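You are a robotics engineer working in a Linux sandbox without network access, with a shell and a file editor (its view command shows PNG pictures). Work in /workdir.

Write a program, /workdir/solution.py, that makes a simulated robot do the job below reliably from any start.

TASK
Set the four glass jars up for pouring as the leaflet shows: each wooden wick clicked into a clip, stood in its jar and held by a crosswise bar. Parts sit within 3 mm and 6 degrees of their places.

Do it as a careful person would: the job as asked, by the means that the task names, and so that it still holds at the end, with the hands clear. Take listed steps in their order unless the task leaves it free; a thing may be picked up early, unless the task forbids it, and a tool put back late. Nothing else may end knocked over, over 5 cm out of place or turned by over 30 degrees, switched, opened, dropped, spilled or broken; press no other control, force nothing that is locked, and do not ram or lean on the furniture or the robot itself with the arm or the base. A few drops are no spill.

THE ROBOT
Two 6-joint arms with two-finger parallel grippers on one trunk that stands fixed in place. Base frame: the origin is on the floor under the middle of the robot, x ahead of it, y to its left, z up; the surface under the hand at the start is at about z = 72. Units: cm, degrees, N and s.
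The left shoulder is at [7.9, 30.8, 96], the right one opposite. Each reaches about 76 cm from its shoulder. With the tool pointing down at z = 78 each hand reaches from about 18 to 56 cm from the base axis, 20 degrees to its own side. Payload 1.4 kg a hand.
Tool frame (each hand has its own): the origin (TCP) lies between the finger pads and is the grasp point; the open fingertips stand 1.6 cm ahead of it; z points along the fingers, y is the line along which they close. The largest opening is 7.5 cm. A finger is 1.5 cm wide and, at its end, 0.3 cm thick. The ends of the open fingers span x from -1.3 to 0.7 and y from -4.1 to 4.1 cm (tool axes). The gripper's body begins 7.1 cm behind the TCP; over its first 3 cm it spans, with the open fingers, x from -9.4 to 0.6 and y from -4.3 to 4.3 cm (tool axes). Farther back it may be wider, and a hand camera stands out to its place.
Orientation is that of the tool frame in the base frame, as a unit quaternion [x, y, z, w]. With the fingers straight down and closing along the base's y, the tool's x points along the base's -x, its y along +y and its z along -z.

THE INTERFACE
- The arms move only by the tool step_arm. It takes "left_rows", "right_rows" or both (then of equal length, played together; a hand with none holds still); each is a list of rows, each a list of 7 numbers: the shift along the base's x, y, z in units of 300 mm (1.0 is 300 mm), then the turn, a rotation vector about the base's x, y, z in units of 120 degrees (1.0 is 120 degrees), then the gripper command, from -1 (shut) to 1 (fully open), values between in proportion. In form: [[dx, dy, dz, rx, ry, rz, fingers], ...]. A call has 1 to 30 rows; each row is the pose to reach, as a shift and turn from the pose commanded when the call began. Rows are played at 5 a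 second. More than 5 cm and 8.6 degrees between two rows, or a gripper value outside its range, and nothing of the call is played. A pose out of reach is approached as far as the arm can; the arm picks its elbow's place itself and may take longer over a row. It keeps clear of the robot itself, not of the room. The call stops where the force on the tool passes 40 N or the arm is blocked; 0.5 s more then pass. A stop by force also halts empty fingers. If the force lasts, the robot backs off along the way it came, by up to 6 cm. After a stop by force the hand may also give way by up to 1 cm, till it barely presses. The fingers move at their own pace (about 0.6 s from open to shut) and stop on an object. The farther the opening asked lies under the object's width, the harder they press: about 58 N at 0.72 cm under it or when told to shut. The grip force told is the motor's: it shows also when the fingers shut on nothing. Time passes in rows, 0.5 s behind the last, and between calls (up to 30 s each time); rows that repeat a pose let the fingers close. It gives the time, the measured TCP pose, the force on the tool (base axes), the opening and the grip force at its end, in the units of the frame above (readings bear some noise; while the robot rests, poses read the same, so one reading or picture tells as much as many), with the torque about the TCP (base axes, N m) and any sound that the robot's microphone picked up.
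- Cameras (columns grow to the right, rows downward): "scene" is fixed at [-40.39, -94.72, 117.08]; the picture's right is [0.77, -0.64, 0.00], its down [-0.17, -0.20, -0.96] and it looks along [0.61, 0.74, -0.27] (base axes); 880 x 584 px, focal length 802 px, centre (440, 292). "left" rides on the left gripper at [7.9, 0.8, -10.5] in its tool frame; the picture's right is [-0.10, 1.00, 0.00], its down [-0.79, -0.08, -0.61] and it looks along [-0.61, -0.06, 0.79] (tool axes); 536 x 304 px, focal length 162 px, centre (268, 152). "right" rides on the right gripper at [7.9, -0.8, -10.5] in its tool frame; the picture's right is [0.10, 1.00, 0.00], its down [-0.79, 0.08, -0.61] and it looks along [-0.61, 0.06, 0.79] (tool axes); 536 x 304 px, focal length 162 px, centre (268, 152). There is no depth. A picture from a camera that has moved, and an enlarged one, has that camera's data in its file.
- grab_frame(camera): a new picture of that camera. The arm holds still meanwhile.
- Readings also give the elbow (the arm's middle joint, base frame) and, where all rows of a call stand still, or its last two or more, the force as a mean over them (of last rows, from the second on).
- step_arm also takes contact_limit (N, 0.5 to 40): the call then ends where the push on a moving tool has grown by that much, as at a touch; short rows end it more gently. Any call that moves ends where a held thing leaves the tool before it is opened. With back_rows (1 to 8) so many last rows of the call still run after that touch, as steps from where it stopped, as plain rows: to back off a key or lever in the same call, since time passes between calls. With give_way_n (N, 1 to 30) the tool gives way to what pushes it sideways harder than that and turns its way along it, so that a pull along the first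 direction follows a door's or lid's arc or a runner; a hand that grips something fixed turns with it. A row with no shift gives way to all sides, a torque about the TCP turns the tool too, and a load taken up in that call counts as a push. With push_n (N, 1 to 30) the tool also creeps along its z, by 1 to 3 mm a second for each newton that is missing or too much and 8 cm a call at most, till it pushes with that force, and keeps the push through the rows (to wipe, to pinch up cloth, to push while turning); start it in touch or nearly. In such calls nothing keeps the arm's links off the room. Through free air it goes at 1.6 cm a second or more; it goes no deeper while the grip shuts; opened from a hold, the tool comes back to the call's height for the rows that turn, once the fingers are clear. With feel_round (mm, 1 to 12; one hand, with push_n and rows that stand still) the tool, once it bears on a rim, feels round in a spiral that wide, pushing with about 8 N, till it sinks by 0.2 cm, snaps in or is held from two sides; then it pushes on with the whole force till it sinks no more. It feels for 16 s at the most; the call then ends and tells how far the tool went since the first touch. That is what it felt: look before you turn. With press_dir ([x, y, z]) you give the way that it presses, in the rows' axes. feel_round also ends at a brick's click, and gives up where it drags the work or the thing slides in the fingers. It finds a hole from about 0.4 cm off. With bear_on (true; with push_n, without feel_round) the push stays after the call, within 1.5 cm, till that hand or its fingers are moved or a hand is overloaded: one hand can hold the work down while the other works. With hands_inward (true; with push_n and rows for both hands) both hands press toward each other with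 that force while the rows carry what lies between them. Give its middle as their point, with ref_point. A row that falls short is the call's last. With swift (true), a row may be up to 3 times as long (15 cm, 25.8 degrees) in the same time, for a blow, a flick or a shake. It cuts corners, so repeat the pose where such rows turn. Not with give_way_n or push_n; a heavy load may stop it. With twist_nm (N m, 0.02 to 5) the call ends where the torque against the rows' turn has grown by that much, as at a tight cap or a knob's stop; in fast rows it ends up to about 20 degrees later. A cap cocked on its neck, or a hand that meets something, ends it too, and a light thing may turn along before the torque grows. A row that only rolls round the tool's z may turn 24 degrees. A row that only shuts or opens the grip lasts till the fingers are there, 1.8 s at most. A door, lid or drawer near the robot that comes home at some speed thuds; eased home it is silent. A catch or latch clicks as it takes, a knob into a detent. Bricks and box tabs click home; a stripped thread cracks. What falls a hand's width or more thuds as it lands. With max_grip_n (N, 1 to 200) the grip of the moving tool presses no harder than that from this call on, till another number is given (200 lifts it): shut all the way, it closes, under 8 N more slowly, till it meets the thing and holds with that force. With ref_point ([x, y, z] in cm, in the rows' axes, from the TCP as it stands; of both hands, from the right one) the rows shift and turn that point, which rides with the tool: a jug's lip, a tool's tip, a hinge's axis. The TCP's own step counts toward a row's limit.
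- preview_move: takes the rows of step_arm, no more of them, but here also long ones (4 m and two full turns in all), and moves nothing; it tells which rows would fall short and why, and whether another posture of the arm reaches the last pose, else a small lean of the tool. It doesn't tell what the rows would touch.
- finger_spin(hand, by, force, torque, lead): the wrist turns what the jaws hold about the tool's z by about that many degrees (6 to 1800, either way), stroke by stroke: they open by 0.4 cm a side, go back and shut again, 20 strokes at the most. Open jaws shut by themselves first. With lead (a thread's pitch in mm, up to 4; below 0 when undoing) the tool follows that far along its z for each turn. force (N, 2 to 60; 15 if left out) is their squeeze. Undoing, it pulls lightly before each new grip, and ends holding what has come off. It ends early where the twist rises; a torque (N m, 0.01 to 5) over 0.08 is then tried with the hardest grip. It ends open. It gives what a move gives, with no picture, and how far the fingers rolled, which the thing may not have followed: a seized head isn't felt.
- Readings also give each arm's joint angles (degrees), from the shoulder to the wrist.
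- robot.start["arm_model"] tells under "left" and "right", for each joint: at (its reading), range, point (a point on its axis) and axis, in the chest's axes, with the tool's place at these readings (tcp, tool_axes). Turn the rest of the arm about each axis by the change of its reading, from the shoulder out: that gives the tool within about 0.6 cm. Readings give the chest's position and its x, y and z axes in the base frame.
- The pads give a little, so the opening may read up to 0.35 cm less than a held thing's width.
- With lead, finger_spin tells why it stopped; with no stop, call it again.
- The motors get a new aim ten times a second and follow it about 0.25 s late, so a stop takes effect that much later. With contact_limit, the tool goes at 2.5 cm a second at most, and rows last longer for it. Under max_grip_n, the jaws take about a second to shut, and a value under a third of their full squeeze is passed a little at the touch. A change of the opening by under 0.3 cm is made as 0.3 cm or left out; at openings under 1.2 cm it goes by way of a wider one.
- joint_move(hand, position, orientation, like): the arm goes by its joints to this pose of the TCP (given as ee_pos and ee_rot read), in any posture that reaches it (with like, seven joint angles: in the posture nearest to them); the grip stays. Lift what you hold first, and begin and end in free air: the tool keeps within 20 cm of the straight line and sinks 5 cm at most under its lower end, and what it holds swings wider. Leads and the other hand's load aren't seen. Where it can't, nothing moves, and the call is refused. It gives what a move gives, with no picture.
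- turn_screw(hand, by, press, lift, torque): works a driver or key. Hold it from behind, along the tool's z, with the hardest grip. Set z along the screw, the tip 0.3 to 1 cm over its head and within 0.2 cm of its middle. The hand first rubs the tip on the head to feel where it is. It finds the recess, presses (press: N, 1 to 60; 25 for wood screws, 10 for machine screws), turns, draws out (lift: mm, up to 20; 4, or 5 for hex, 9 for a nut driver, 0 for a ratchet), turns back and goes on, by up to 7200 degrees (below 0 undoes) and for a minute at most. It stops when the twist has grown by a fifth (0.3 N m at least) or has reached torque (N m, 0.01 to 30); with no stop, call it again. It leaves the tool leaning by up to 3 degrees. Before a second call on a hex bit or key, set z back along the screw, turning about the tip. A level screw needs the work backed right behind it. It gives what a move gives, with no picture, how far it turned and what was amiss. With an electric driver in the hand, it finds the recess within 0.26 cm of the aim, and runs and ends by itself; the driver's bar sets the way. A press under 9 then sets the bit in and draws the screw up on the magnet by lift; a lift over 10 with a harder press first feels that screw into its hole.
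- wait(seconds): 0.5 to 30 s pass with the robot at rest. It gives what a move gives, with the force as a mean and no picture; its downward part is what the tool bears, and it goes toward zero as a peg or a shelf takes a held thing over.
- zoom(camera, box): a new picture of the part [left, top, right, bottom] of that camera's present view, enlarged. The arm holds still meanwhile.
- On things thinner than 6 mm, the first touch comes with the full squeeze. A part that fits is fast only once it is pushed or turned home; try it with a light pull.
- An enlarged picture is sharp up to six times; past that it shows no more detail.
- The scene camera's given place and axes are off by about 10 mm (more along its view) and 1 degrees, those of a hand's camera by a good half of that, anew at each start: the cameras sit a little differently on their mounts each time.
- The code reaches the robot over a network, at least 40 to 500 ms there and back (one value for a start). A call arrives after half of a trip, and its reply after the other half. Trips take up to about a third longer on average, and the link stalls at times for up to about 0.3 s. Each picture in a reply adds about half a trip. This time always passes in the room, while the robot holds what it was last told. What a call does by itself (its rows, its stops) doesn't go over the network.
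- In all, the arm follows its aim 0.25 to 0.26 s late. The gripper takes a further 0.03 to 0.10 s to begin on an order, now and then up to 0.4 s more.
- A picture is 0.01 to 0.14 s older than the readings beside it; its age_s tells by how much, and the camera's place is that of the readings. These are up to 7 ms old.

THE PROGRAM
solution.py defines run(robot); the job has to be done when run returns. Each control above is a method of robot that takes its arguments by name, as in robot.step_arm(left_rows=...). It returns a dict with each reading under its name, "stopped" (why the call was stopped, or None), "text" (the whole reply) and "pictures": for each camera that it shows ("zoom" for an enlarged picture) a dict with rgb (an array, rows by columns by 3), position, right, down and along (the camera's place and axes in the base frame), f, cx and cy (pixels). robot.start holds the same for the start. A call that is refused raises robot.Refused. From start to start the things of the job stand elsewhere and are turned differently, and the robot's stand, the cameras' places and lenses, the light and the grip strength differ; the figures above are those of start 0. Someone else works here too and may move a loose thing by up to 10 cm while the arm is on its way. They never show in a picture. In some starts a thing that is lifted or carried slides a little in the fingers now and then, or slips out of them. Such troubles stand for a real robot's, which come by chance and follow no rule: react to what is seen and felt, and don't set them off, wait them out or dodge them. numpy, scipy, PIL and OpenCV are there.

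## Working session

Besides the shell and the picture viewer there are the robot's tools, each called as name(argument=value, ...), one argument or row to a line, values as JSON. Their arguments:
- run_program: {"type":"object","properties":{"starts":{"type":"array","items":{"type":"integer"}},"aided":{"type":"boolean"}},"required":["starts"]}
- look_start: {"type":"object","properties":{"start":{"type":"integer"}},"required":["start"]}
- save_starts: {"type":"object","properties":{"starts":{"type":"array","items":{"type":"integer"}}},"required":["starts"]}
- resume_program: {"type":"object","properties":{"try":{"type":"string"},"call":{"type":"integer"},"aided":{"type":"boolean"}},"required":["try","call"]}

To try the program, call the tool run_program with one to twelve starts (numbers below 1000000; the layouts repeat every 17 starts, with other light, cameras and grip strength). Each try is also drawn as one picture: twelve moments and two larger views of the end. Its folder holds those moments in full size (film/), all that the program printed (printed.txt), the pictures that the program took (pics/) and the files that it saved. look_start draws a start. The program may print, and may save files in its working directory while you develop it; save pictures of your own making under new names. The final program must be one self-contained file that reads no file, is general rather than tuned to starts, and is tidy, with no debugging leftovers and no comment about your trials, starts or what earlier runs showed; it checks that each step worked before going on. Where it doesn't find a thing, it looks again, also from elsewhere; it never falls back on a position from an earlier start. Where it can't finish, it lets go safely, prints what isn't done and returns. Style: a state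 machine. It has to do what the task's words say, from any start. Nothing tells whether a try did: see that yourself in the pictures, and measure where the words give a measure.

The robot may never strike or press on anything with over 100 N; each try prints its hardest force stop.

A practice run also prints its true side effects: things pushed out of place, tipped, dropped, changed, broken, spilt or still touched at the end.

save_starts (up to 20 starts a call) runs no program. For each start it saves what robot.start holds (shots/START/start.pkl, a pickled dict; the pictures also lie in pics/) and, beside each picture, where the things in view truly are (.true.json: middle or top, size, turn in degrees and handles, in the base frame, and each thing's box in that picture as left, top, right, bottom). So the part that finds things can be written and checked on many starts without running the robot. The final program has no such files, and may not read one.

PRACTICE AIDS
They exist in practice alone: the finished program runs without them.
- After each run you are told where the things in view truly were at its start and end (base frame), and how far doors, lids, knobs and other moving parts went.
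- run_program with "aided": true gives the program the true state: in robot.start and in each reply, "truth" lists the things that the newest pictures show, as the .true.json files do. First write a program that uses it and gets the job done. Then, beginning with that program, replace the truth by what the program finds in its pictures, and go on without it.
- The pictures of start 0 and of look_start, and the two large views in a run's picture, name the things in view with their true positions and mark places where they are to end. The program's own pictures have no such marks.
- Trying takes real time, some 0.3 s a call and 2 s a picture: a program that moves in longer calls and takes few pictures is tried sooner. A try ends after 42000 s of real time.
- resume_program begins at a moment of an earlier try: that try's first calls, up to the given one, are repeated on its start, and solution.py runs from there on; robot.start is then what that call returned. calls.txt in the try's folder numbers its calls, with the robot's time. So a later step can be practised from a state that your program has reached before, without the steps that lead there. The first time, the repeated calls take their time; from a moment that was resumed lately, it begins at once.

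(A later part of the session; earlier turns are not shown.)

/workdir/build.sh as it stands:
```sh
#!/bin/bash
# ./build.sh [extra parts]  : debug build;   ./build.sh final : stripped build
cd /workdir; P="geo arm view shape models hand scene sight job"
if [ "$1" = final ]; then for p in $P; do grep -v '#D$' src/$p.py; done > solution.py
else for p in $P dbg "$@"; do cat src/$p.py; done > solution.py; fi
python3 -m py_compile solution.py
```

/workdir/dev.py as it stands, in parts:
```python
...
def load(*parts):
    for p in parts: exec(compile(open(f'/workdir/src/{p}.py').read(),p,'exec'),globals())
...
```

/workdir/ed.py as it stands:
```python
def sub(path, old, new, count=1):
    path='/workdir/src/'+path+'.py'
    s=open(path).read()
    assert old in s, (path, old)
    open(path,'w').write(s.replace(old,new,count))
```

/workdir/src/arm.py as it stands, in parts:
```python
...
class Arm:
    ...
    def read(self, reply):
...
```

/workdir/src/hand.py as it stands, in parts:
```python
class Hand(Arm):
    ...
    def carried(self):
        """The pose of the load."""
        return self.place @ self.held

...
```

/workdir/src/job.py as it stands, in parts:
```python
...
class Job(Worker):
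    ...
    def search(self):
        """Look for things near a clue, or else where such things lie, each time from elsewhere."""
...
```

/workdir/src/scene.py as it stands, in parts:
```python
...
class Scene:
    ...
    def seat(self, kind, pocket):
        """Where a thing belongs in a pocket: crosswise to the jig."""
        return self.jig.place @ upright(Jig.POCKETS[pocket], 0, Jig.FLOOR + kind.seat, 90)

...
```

View /workdir/runs/043_start144/film.png

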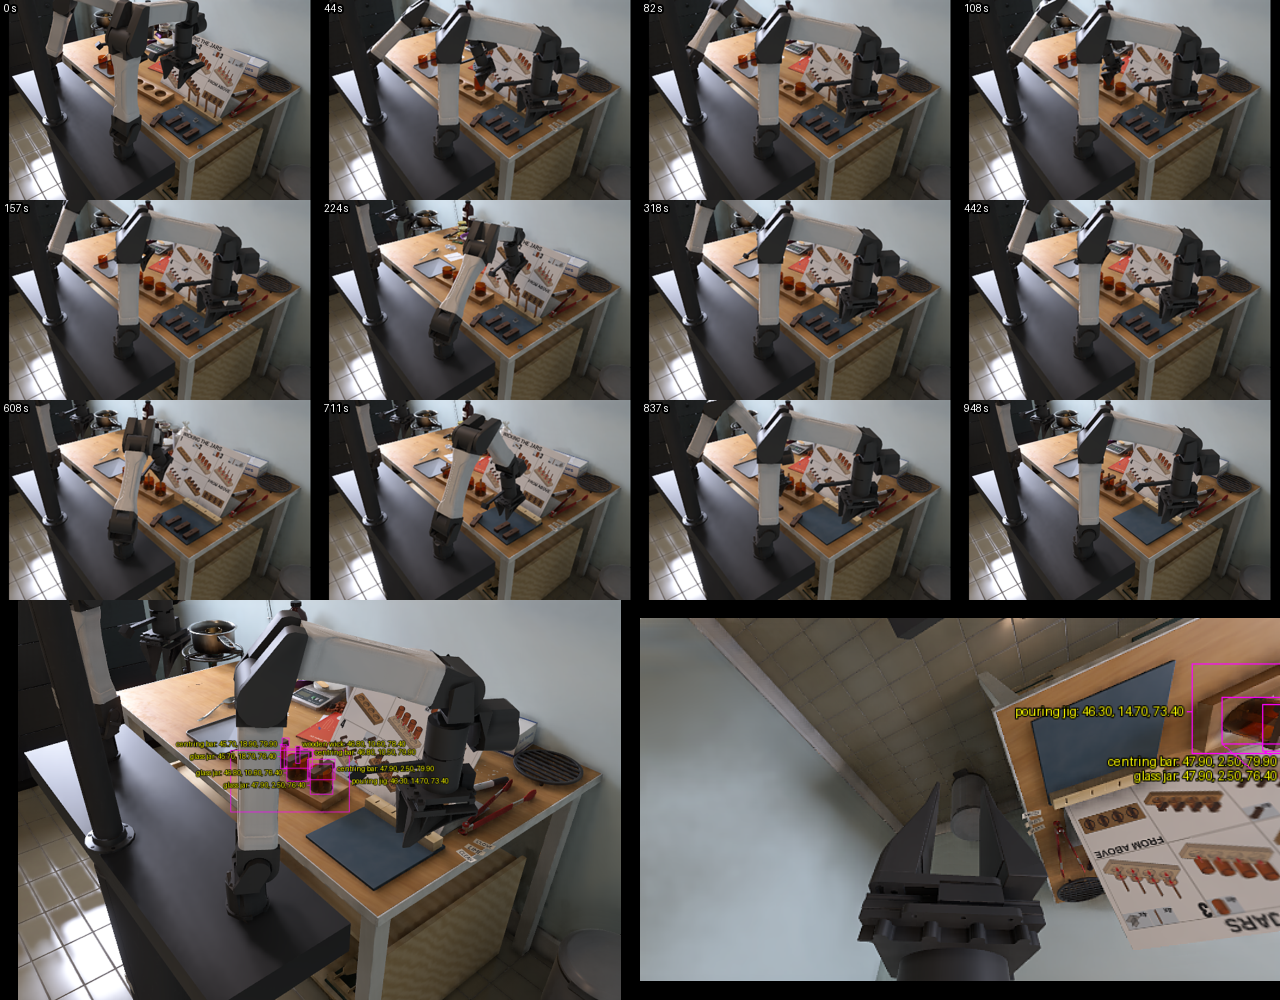

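```bash
cd /workdir && python3 - <<'EOF'
import re,json,glob,numpy as np
L=[l.split() for l in open('runs/043_start144/calls.txt')]
P={int(f.split('/')[-1][:3]):json.load(open(f)) for f in glob.glob('runs/043_start144/pics/*.json') if 'true' not in f and 'scene' not in f}
t0=0; line=''
for n,t,_,name in L:
    n=int(n); t=float(t)
    if n>155:
        if name=='step_arm': line+=' s%.1f'%(t-t0)
        elif n in P:
            p=P[n]['position']
            if line or True: print(n,line,'->',np.round(p,1).tolist()) if line else None
            line=''
    t0=t
EOF
```

```text
157  s1.6 -> [34.8, 17.0, 90.6]
162  s1.8 s1.6 s1.5 s1.6 -> [29.7, 43.0, 105.0]
167  s1.7 s1.7 s1.5 s1.6 -> [30.4, 45.0, 88.6]
175  s1.8 s1.5 s1.6 s2.5 s2.0 -> [30.9, 45.4, 87.2]
179  s1.0 s1.8 s2.3 -> [32.7, 25.8, 88.4]
192  s3.3 s4.0 s1.8 s2.1 s2.1 s2.8 -> [33.7, 25.2, 86.8]
196  s3.1 -> [33.7, 25.2, 86.8]
201  s1.6 -> [33.5, 25.3, 84.5]
205  s1.6 s1.8 -> [33.5, 25.2, 90.1]
215  s1.6 s1.6 s1.5 s1.7 s2.5 s1.9 -> [43.5, -12.2, 89.1]
221  s1.6 s1.7 s1.6 -> [43.5, -12.2, 93.0]
231  s2.5 s1.2 s1.2 s1.2 s1.2 s1.0 s1.8 s1.6 -> [38.0, -13.5, 91.3]
240  s4.5 s1.8 s2.3 -> [38.2, -13.3, 90.4]
251  s1.0 s1.8 s2.0 s5.5 s4.0 s3.4 -> [38.4, -13.3, 90.1]
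253  s2.3 -> [38.3, -13.3, 89.4]
261  s2.1 s2.0 s5.8 -> [38.4, -13.5, 92.4]
263  s1.9 -> [38.4, -13.5, 92.4]
267  s2.7 s1.7 -> [25.7, -9.5, 90.6]
269  s2.3 -> [26.3, -9.5, 88.7]
272  s1.6 -> [26.3, -9.6, 88.5]
280  s1.7 s1.6 s1.8 s1.9 -> [25.7, -9.2, 92.9]
294  s1.7 s1.8 s1.6 s1.6 s1.8 s1.8 s1.6 s1.7 s1.6 s2.2 -> [33.2, 24.9, 97.1]
300  s1.1 s1.8 s2.0 s2.0 -> [33.9, 25.4, 89.3]
308  s2.9 s3.8 s1.8 s2.1 -> [33.6, 25.5, 89.4]
313  s2.1 s2.8 -> [33.6, 25.5, 89.2]
327  s3.4 s2.0 s1.7 s1.6 s1.5 s1.6 -> [33.4, 25.5, 89.7]
329  s1.9 -> [33.4, 25.5, 89.2]
342  s1.7 s2.5 s1.2 s1.2 s1.2 s0.9 s1.8 s1.6 -> [43.5, -17.3, 92.3]
345  s5.8 -> [43.3, -17.4, 89.1]
348  s1.8 -> [43.2, -17.4, 93.4]
350  s2.0 -> [43.2, -17.4, 93.4]
355  s1.0 s1.8 s2.0 -> [36.6, -22.6, 93.3]
358  s5.3 s4.4 -> [37.3, -23.3, 91.0]
366  s3.4 s2.3 s2.1 s2.0 -> [37.0, -23.3, 90.0]
371  s4.9 -> [37.1, -23.3, 89.2]
379  s1.7 s2.8 s1.8 s1.6 s1.5 -> [36.9, -23.3, 92.1]
384  s2.3 s1.6 -> [25.7, -8.6, 90.5]
388  s1.8 s1.6 s1.5 -> [26.0, -8.2, 88.5]
396  s2.1 s1.3 s1.8 s1.9 s2.0 -> [25.3, -7.5, 92.5]
400  s3.2 s3.8 -> [24.8, -8.0, 92.4]
402  s1.8 -> [24.7, -8.0, 88.5]
405  s2.1 -> [24.8, -8.0, 90.8]
410  s1.7 s1.6 s1.5 s1.6 -> [34.1, 16.9, 96.9]
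412  s1.7 -> [34.6, 17.0, 95.7]
418  s1.7 s1.6 s2.0 s2.8 -> [34.8, 17.0, 89.3]
424  s5.4 -> [34.4, 17.2, 89.5]
428  s1.8 -> [34.5, 17.1, 89.5]
430  s1.9 -> [34.4, 17.1, 89.1]
436  s2.0 s1.0 s2.6 -> [33.8, 22.4, 94.4]
441  s1.7 -> [42.1, -23.2, 89.6]
445  s1.8 -> [41.9, -22.8, 85.8]
453  s1.7 s1.6 s1.5 s1.6 s1.6 -> [41.9, -22.7, 85.8]
465  s2.5 s1.2 s1.2 s1.1 s1.2 s1.0 s1.8 s1.5 -> [47.1, -27.4, 90.1]
467  s7.0 -> [47.2, -27.4, 90.1]
470  s1.7 -> [47.4, -27.4, 87.6]
472  s2.6 -> [47.4, -27.5, 86.6]
477  s1.6 s1.5 s2.4 -> [47.2, -27.5, 89.7]
483  s1.0 s1.8 s2.2 s2.2 -> [47.4, -27.6, 89.1]
494  s3.7 s1.8 s2.3 s2.1 s2.7 -> [46.6, -27.9, 86.6]
511  s3.8 s1.8 s1.7 s1.6 s1.6 s1.5 s1.9 -> [34.0, 7.6, 94.4]
518  s1.7 s1.5 s1.6 s2.3 -> [35.0, 7.7, 87.5]
527  s1.3 s1.1 s1.2 s1.2 s1.0 s1.7 s1.6 -> [35.7, 2.0, 91.4]
530  s6.1 -> [42.7, -29.2, 91.1]
535  s1.6 s2.7 -> [42.4, -28.4, 87.4]
539  s1.6 s1.6 s1.6 -> [42.5, -28.4, 91.9]
541  s1.6 -> [42.5, -28.4, 91.9]
543  s2.2 -> [28.8, -26.9, 89.6]
546  s1.7 -> [28.8, -26.9, 89.6]
548  s1.6 -> [29.3, -27.2, 88.3]
556  s1.9 s1.0 s1.8 s2.0 s2.0 -> [29.0, -27.1, 87.2]
572  s2.6 s2.3 s3.1 s2.0 s7.2 s1.6 s2.4 -> [28.9, -27.1, 89.7]
581  s1.0 s1.8 s2.2 s6.7 s5.6 -> [36.6, -0.4, 88.7]
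585  s1.9 s2.3 -> [36.8, -0.3, 88.6]
587  s1.7 -> [36.7, -0.3, 88.6]
590  s2.6 s2.0 -> [36.7, -0.4, 88.1]
592  s6.5 -> [36.6, -0.4, 88.5]
596  s2.4 -> [36.7, -0.4, 88.2]
602  s1.6 s2.9 s1.9 -> [37.4, -5.8, 92.7]
608  s1.1 s1.8 s2.1 s2.0 -> [29.8, -18.1, 83.4]
612  s2.9 s3.0 -> [29.9, -18.1, 86.0]
615  s1.7 -> [35.7, -6.1, 85.2]
617  s2.2 -> [36.1, -6.1, 83.4]
619  s1.6 -> [35.9, -6.2, 82.9]
624  s2.6 s2.0 s7.3 -> [35.9, -6.2, 87.2]
627  s1.6 -> [34.0, 14.9, 85.5]
630  s2.3 -> [33.3, 14.8, 85.4]
638  s1.0 s1.7 s2.2 s6.8 s5.7 -> [33.4, 14.4, 83.5]
640  s2.0 -> [31.7, 30.2, 94.4]
648  s2.4 s2.7 s1.9 s6.5 -> [33.6, 25.3, 89.0]
650  s2.4 -> [33.5, 25.3, 88.5]
655  s1.6 s1.8 -> [33.2, 30.9, 94.6]
657  s1.7 -> [33.2, 30.9, 94.6]
661  s3.0 s1.8 -> [30.2, -23.6, 88.7]
668  s1.8 s1.2 s1.7 s2.2 s2.0 -> [29.9, -23.2, 83.4]
673  s3.2 s2.8 -> [35.7, -6.1, 85.1]
676  s2.4 -> [36.2, -6.1, 83.4]
678  s1.7 -> [36.1, -6.2, 82.9]
683  s2.5 s2.1 s6.7 -> [36.0, -6.3, 87.6]
688  s1.8 s2.3 -> [34.4, 15.4, 85.2]
697  s1.0 s1.8 s2.2 s6.3 s5.6 -> [32.6, 22.2, 94.5]
701  s1.9 s2.3 -> [34.0, 16.9, 93.5]
703  s1.7 -> [33.9, 16.9, 92.5]
709  s2.5 s1.9 s6.7 -> [34.2, 17.2, 88.9]
711  s2.4 -> [34.2, 17.1, 88.9]
720  s1.7 s2.9 s1.7 s1.8 s1.6 -> [33.6, 23.0, 94.9]
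725  s1.7 s1.6 s2.0 -> [30.1, -29.1, 88.4]
732  s1.0 s1.8 s2.2 s2.0 -> [29.9, -28.5, 86.4]
735  s3.4 s3.7 -> [35.6, -5.5, 86.0]
740  s2.4 s2.4 -> [36.0, -6.0, 83.4]
748  s2.4 s2.0 s4.3 s2.6 -> [34.2, 15.0, 85.6]
751  s1.8 -> [33.3, 14.9, 85.4]
758  s1.7 s1.5 s1.6 s1.6 s3.1 -> [33.4, 14.8, 83.6]
760  s1.6 -> [33.6, 14.2, 94.8]
766  s1.1 s1.7 s2.2 s2.4 -> [35.1, 8.7, 92.6]
772  s4.0 s2.8 -> [35.3, 8.8, 89.4]
775  s2.1 -> [35.3, 8.8, 89.4]
783  s1.9 s3.3 s3.8 -> [34.7, 14.4, 95.1]
```

```bash
cd /workdir && awk 'NR>=385 && NR<=460 {printf "%s:%s%.1f ", $1, substr($4,1,1), $2-t} {t=$2}' runs/043_start144/calls.txt; echo; sed -n 433p runs/043_start144/calls.txt; cp solution.py old/debug_045.py
```

```text
385:s1.8 386:s1.6 387:s1.5 388:z0.1 389:s2.1 390:z0.1 391:z0.2 392:s1.3 393:s1.8 394:s1.9 395:s2.0 396:z0.1 397:z0.4 398:s3.2 399:s3.8 400:z0.0 401:s1.8 402:z0.1 403:s2.1 404:z0.0 405:z0.2 406:s1.7 407:s1.6 408:s1.5 409:s1.6 410:z0.0 411:s1.7 412:z0.1 413:s1.7 414:s1.6 415:z0.1 416:s2.0 417:s2.8 418:z0.1 419:z0.2 420:z0.1 421:z0.2 422:s5.4 423:z0.1 424:z0.3 425:z0.2 426:z0.1 427:s1.8 428:z0.1 429:s1.9 430:z0.0 431:z0.2 432:s2.0 433:s1.0 434:s2.6 435:z0.0 436:z0.1 437:z0.1 438:z0.2 439:s1.7 440:z0.0 441:z0.3 442:z0.2 443:z0.0 444:s1.8 445:z0.1 446:s1.7 447:s1.6 448:s1.5 449:s1.6 450:z0.1 451:s1.6 452:z0.1 453:z0.1 454:s2.5 455:z0.1 456:s1.2 457:s1.2 458:s1.1 459:s1.2 460:s1.0 
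433 499.9 s step_arm
```

```bash
cd /workdir && cat > solution.py <<'EOF'
def run(robot):
    print(robot.start["text"])
    robot.zoom(camera="right", box=[180, 110, 356, 230])
    robot.grab_frame(camera="right")
EOF
```

```text
(no output)
```

resume_program(
  try="043_start144",
  call=432,
)

```text
start 144: the program ran to its end; ended at 499 s after 2 calls; force stops 1, the hardest at 40 N; side effects: wood wick2 is still touched; picture: runs/046_start144/film.png
truly, at the start (base frame, cm): pouring jig middle [46.3, 14.7, 73.4], turned -82.0 degrees; glass jar middle [41.6, 48.5, 75.8], turned -88.0 degrees; wick clip middle [48.0, -9.4, 73.4], turned 17.0 degrees; centring bar middle [34.2, -11.3, 73.2], turned 21.0 degrees; glass jar middle [41.9, 39.3, 75.8], turned -88.0 degrees; wick clip middle [46.0, -15.4, 73.4], turned -89.0 degrees; centring bar middle [39.7, -16.8, 73.6], turned 0.0 degrees; glass jar middle [51.1, 39.6, 75.8], turned -88.0 degrees; wick clip middle [48.0, -22.2, 73.4], turned 0.0 degrees; centring bar middle [39.7, -22.2, 73.6], turned 0.0 degrees; glass jar middle [49.2, 47.4, 75.8], turned 75.0 degrees; wick clip middle [38.2, -34.6, 72.6], turned -44.0 degrees; centring bar middle [39.7, -27.6, 73.6], turned 0.0 degrees; wooden wick middle [54.0, -11.3, 77.5], turned 0.0 degrees; wooden wick middle [54.0, -16.9, 77.5], turned 0.0 degrees; wooden wick middle [54.0, -22.1, 77.5], turned 0.0 degrees
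truly, at the end (base frame, cm): pouring jig middle [46.3, 14.7, 73.4], turned -82.0 degrees; glass jar middle [44.6, 26.8, 76.4], turned -100.0 degrees; wick clip middle [44.6, 26.8, 74.1], turned 8.0 degrees; centring bar middle [34.2, -11.3, 73.2], turned 21.0 degrees; glass jar middle [47.9, 2.5, 76.4], turned 179.0 degrees; wick clip middle [45.7, -15.7, 73.4], turned -89.0 degrees; centring bar middle [39.7, -16.8, 73.6], turned 0.0 degrees; glass jar middle [46.8, 10.6, 76.4], turned 159.0 degrees; centring bar middle [39.7, -22.2, 73.6], turned 0.0 degrees; glass jar middle [45.7, 18.7, 76.4], turned 82.0 degrees; wick clip middle [38.2, -34.6, 72.6], turned -44.0 degrees; centring bar middle [39.7, -27.6, 73.6], turned 0.0 degrees; wooden wick middle [44.6, 26.8, 78.4], turned 7.0 degrees; wooden wick middle [45.7, -15.2, 77.8], turned 91.0 degrees; wooden wick middle [54.0, -27.5, 77.5], turned 0.0 degrees; wick board middle [45.5, -19.5, 73.6], turned -90.0 degrees
clock: 498.9
left_ee_pos: [27.14, 41.83, 98.52]
left_ee_rot: [-0.313, 0.949, -0.002, 0.038]
left_contact_force: [-0.5, 0.7, 0.2]
left_ft_torque: [-0.02, -0.04, 0.04]
left_width: 2.43
left_grip_force: 0.1
left_joint angles: [-31.1, -0.8, 0.0, 103.7, 73.0, 88.8, 5.6]
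left_elbow: [7.41, 30.8, 122.39]
right_ee_pos: [45.92, -15.13, 81.65]
right_ee_rot: [0.691, -0.661, -0.218, -0.195]
right_contact_force: [-1.4, 0.3, -0.3]
right_ft_torque: [0.02, 0.0, -0.05]
right_width: 0.03
right_grip_force: 50.9
right_joint angles: [12.9, 38.3, 0.0, 92.5, 43.6, 56.4, -78.0]
right_elbow: [23.88, -25.91, 116.69]
right joints allow a turn about the tool's z of: [200.0, -30.0]
chest position: [-0.0, -0.01, 96.0]
chest axes: [[1.0, 0.0, 0.0], [0.0, 1.0, 0.0], [0.0, 0.0, 1.0]]
stops so far: 1, the hardest at 40 N
stopped in row 8 (right hand): the force on the tool passed its limit at 40 N (the readings are from after the stop); the commanded pose is now the measured one
```

```bash
cd /workdir && ./build.sh && python3 - <<'EOF'
import re,glob,numpy as np
Z=[]
for d in sorted(glob.glob('runs/0[34][0-9]_*')):
    try: log=open(d+'/dbg.txt').read()
    except: continue
    st=None
    for l in log.split('\n'):
        m=re.search(r'== (\w+)',l)
        if m: st=m[1]
        m=re.search(r'landed \[(.*?)\] \[(.*?)\]',l)
        if m: Z.append((st,float(m[1].split()[2]),d[5:],m[2]))
for s in ('set_down','install'):
    z=np.array([x[1] for x in Z if x[0]==s]); print(s,len(z),np.percentile(z,[0,1,5,50,95,99,100]).round(2))
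    print([x[1:] for x in Z if x[0]==s and x[1]>0.4])
EOF
grep -h TROUBLE runs/04[0-5]_*/dbg.txt | sed 's/.*TROUBLE//' | sort | uniq -c | sort -rn; ls -d runs/04[0-5]_* | wc -l
```

```text
set_down 429 [-0.41 -0.19 -0.12  0.06  0.42  1.29  1.63]
[(1.08, '030_start47', '-6.9  0.1  9.1'), (0.42, '030_start47', '-6.6 -0.1  9.2'), (0.51, '030_start47', '-7.   0.3  8.1'), (1.61, '030_start47', '-8.  -2.2  9.2'), (1.63, '032_start43', '-3.9  4.3  7.9'), (0.49, '036_start81', '-5.4 -4.8  9.2'), (0.84, '036_start81', '-7.4 -8.3  5.8'), (0.77, '036_start81', '-7.3 -7.3  7.7'), (0.69, '036_start81', '-4.9 -4.5  8.5'), (0.64, '036_start81', '-6.7 -4.8  8.1'), (0.58, '036_start81', '-6.9 -6.4  8.7'), (1.5, '036_start81', '-4.4 -3.9  7.5'), (1.33, '036_start81', '5.6 6.  9.2'), (1.38, '036_start81', '-7.1 -9.   8.5'), (1.18, '036_start81', ' -9.5 -10.5   7.9'), (0.42, '038_start97', '-4.1 -5.6  5.3'), (0.41, '039_start92', '-3.1 -4.8  6.2'), (0.6, '040_start110', '-6.1 -5.6  7.4'), (0.47, '040_start114', '-3.2 -5.2  4.5'), (0.66, '041_start110', '-5.6 -5.3  8.2'), (0.44, '041_start114', '-4.1 -4.6  4.3'), (0.65, '044_start146', '-5.  -4.5  8.3'), (0.56, '045_start146', '-5. -5.  7.'), (0.46, '045_start197', '-5.3 -4.1  8.3')]
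install 831 [-0.29 -0.07 -0.02  0.04  0.23  0.36  0.48]
[(0.41, '033_start57', '-5.8  0.6  6. '), (0.42, '039_start106', '-2.8 -2.   4.4'), (0.48, '040_start116', '-6.2  2.   4.3'), (0.42, '044_start144', '-5.2  1.1  4.5')]
     10  the bar does not sit right
      4  the clipped wick does not come down on the table
      3  the wick is not seen in the hand
      3  the clipped wick does not sit right
      2  a clipped wick is not where it was
      2  a bar is not where it was
      1  the right hand does not come to its place
      1  the left arm stopped in row 13 (left hand): the held thing left the tool; the commanded pose is now the measured one
53
```

```bash
cd /workdir && python3 - <<'EOF'
from ed import sub
sub('job','''            if hand.carried[2, 3] > seat[2, 3] + 0.5:
                return False
''','''            if hand.carried[2, 3] > seat[2, 3] + 0.7:
                return False
''')
EOF
./build.sh final && wc -l solution.py && awk 'length>120' solution.py; grep -n -E "note\(|show\(|#D|DBG|pickle|open\(|truth|Spy" solution.py; python3 -m pyflakes solution.py 2>&1 | head; sed -n 1,40p solution.py; cp -r src old/src_ctx15; cp solution.py old/final_047.py
```

```text
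2204 solution.py
python3.13: No module named pyflakes
"""Sets four candle jars up for pouring: jars into the jig, wicks clicked into clips and stood in them, bars on top.

From the bottom up: poses and the arms' kinematics; fitting of edge models to pictures; the models of the things;
the hands; the scene and the planner; and last the state machine, Job. Lengths are in cm, poses are 4 x 4 matrices.
"""
import math
from collections import Counter
from contextlib import suppress
from dataclasses import dataclass, field, replace
from functools import lru_cache

import cv2
import numpy as np
from scipy import linalg, ndimage
from scipy.spatial import ConvexHull
from scipy.spatial.transform import Rotation

X, Y, Z = np.eye(3)


def unit(v):
    v = np.asarray(v, float)
    return v / max(np.linalg.norm(v), 1e-12)


def rot(vector):
    """Rotation matrix of a rotation vector (radians)."""
    return cv2.Rodrigues(np.asarray(vector, float))[0]


def rot_vector(matrix):
    return Rotation.from_matrix(matrix).as_rotvec()


def turn(axis, degrees):
    return rot(np.asarray(axis, float) * math.radians(degrees))


def pose(rotation=None, place=(0, 0, 0)):
    result = np.eye(4)
```

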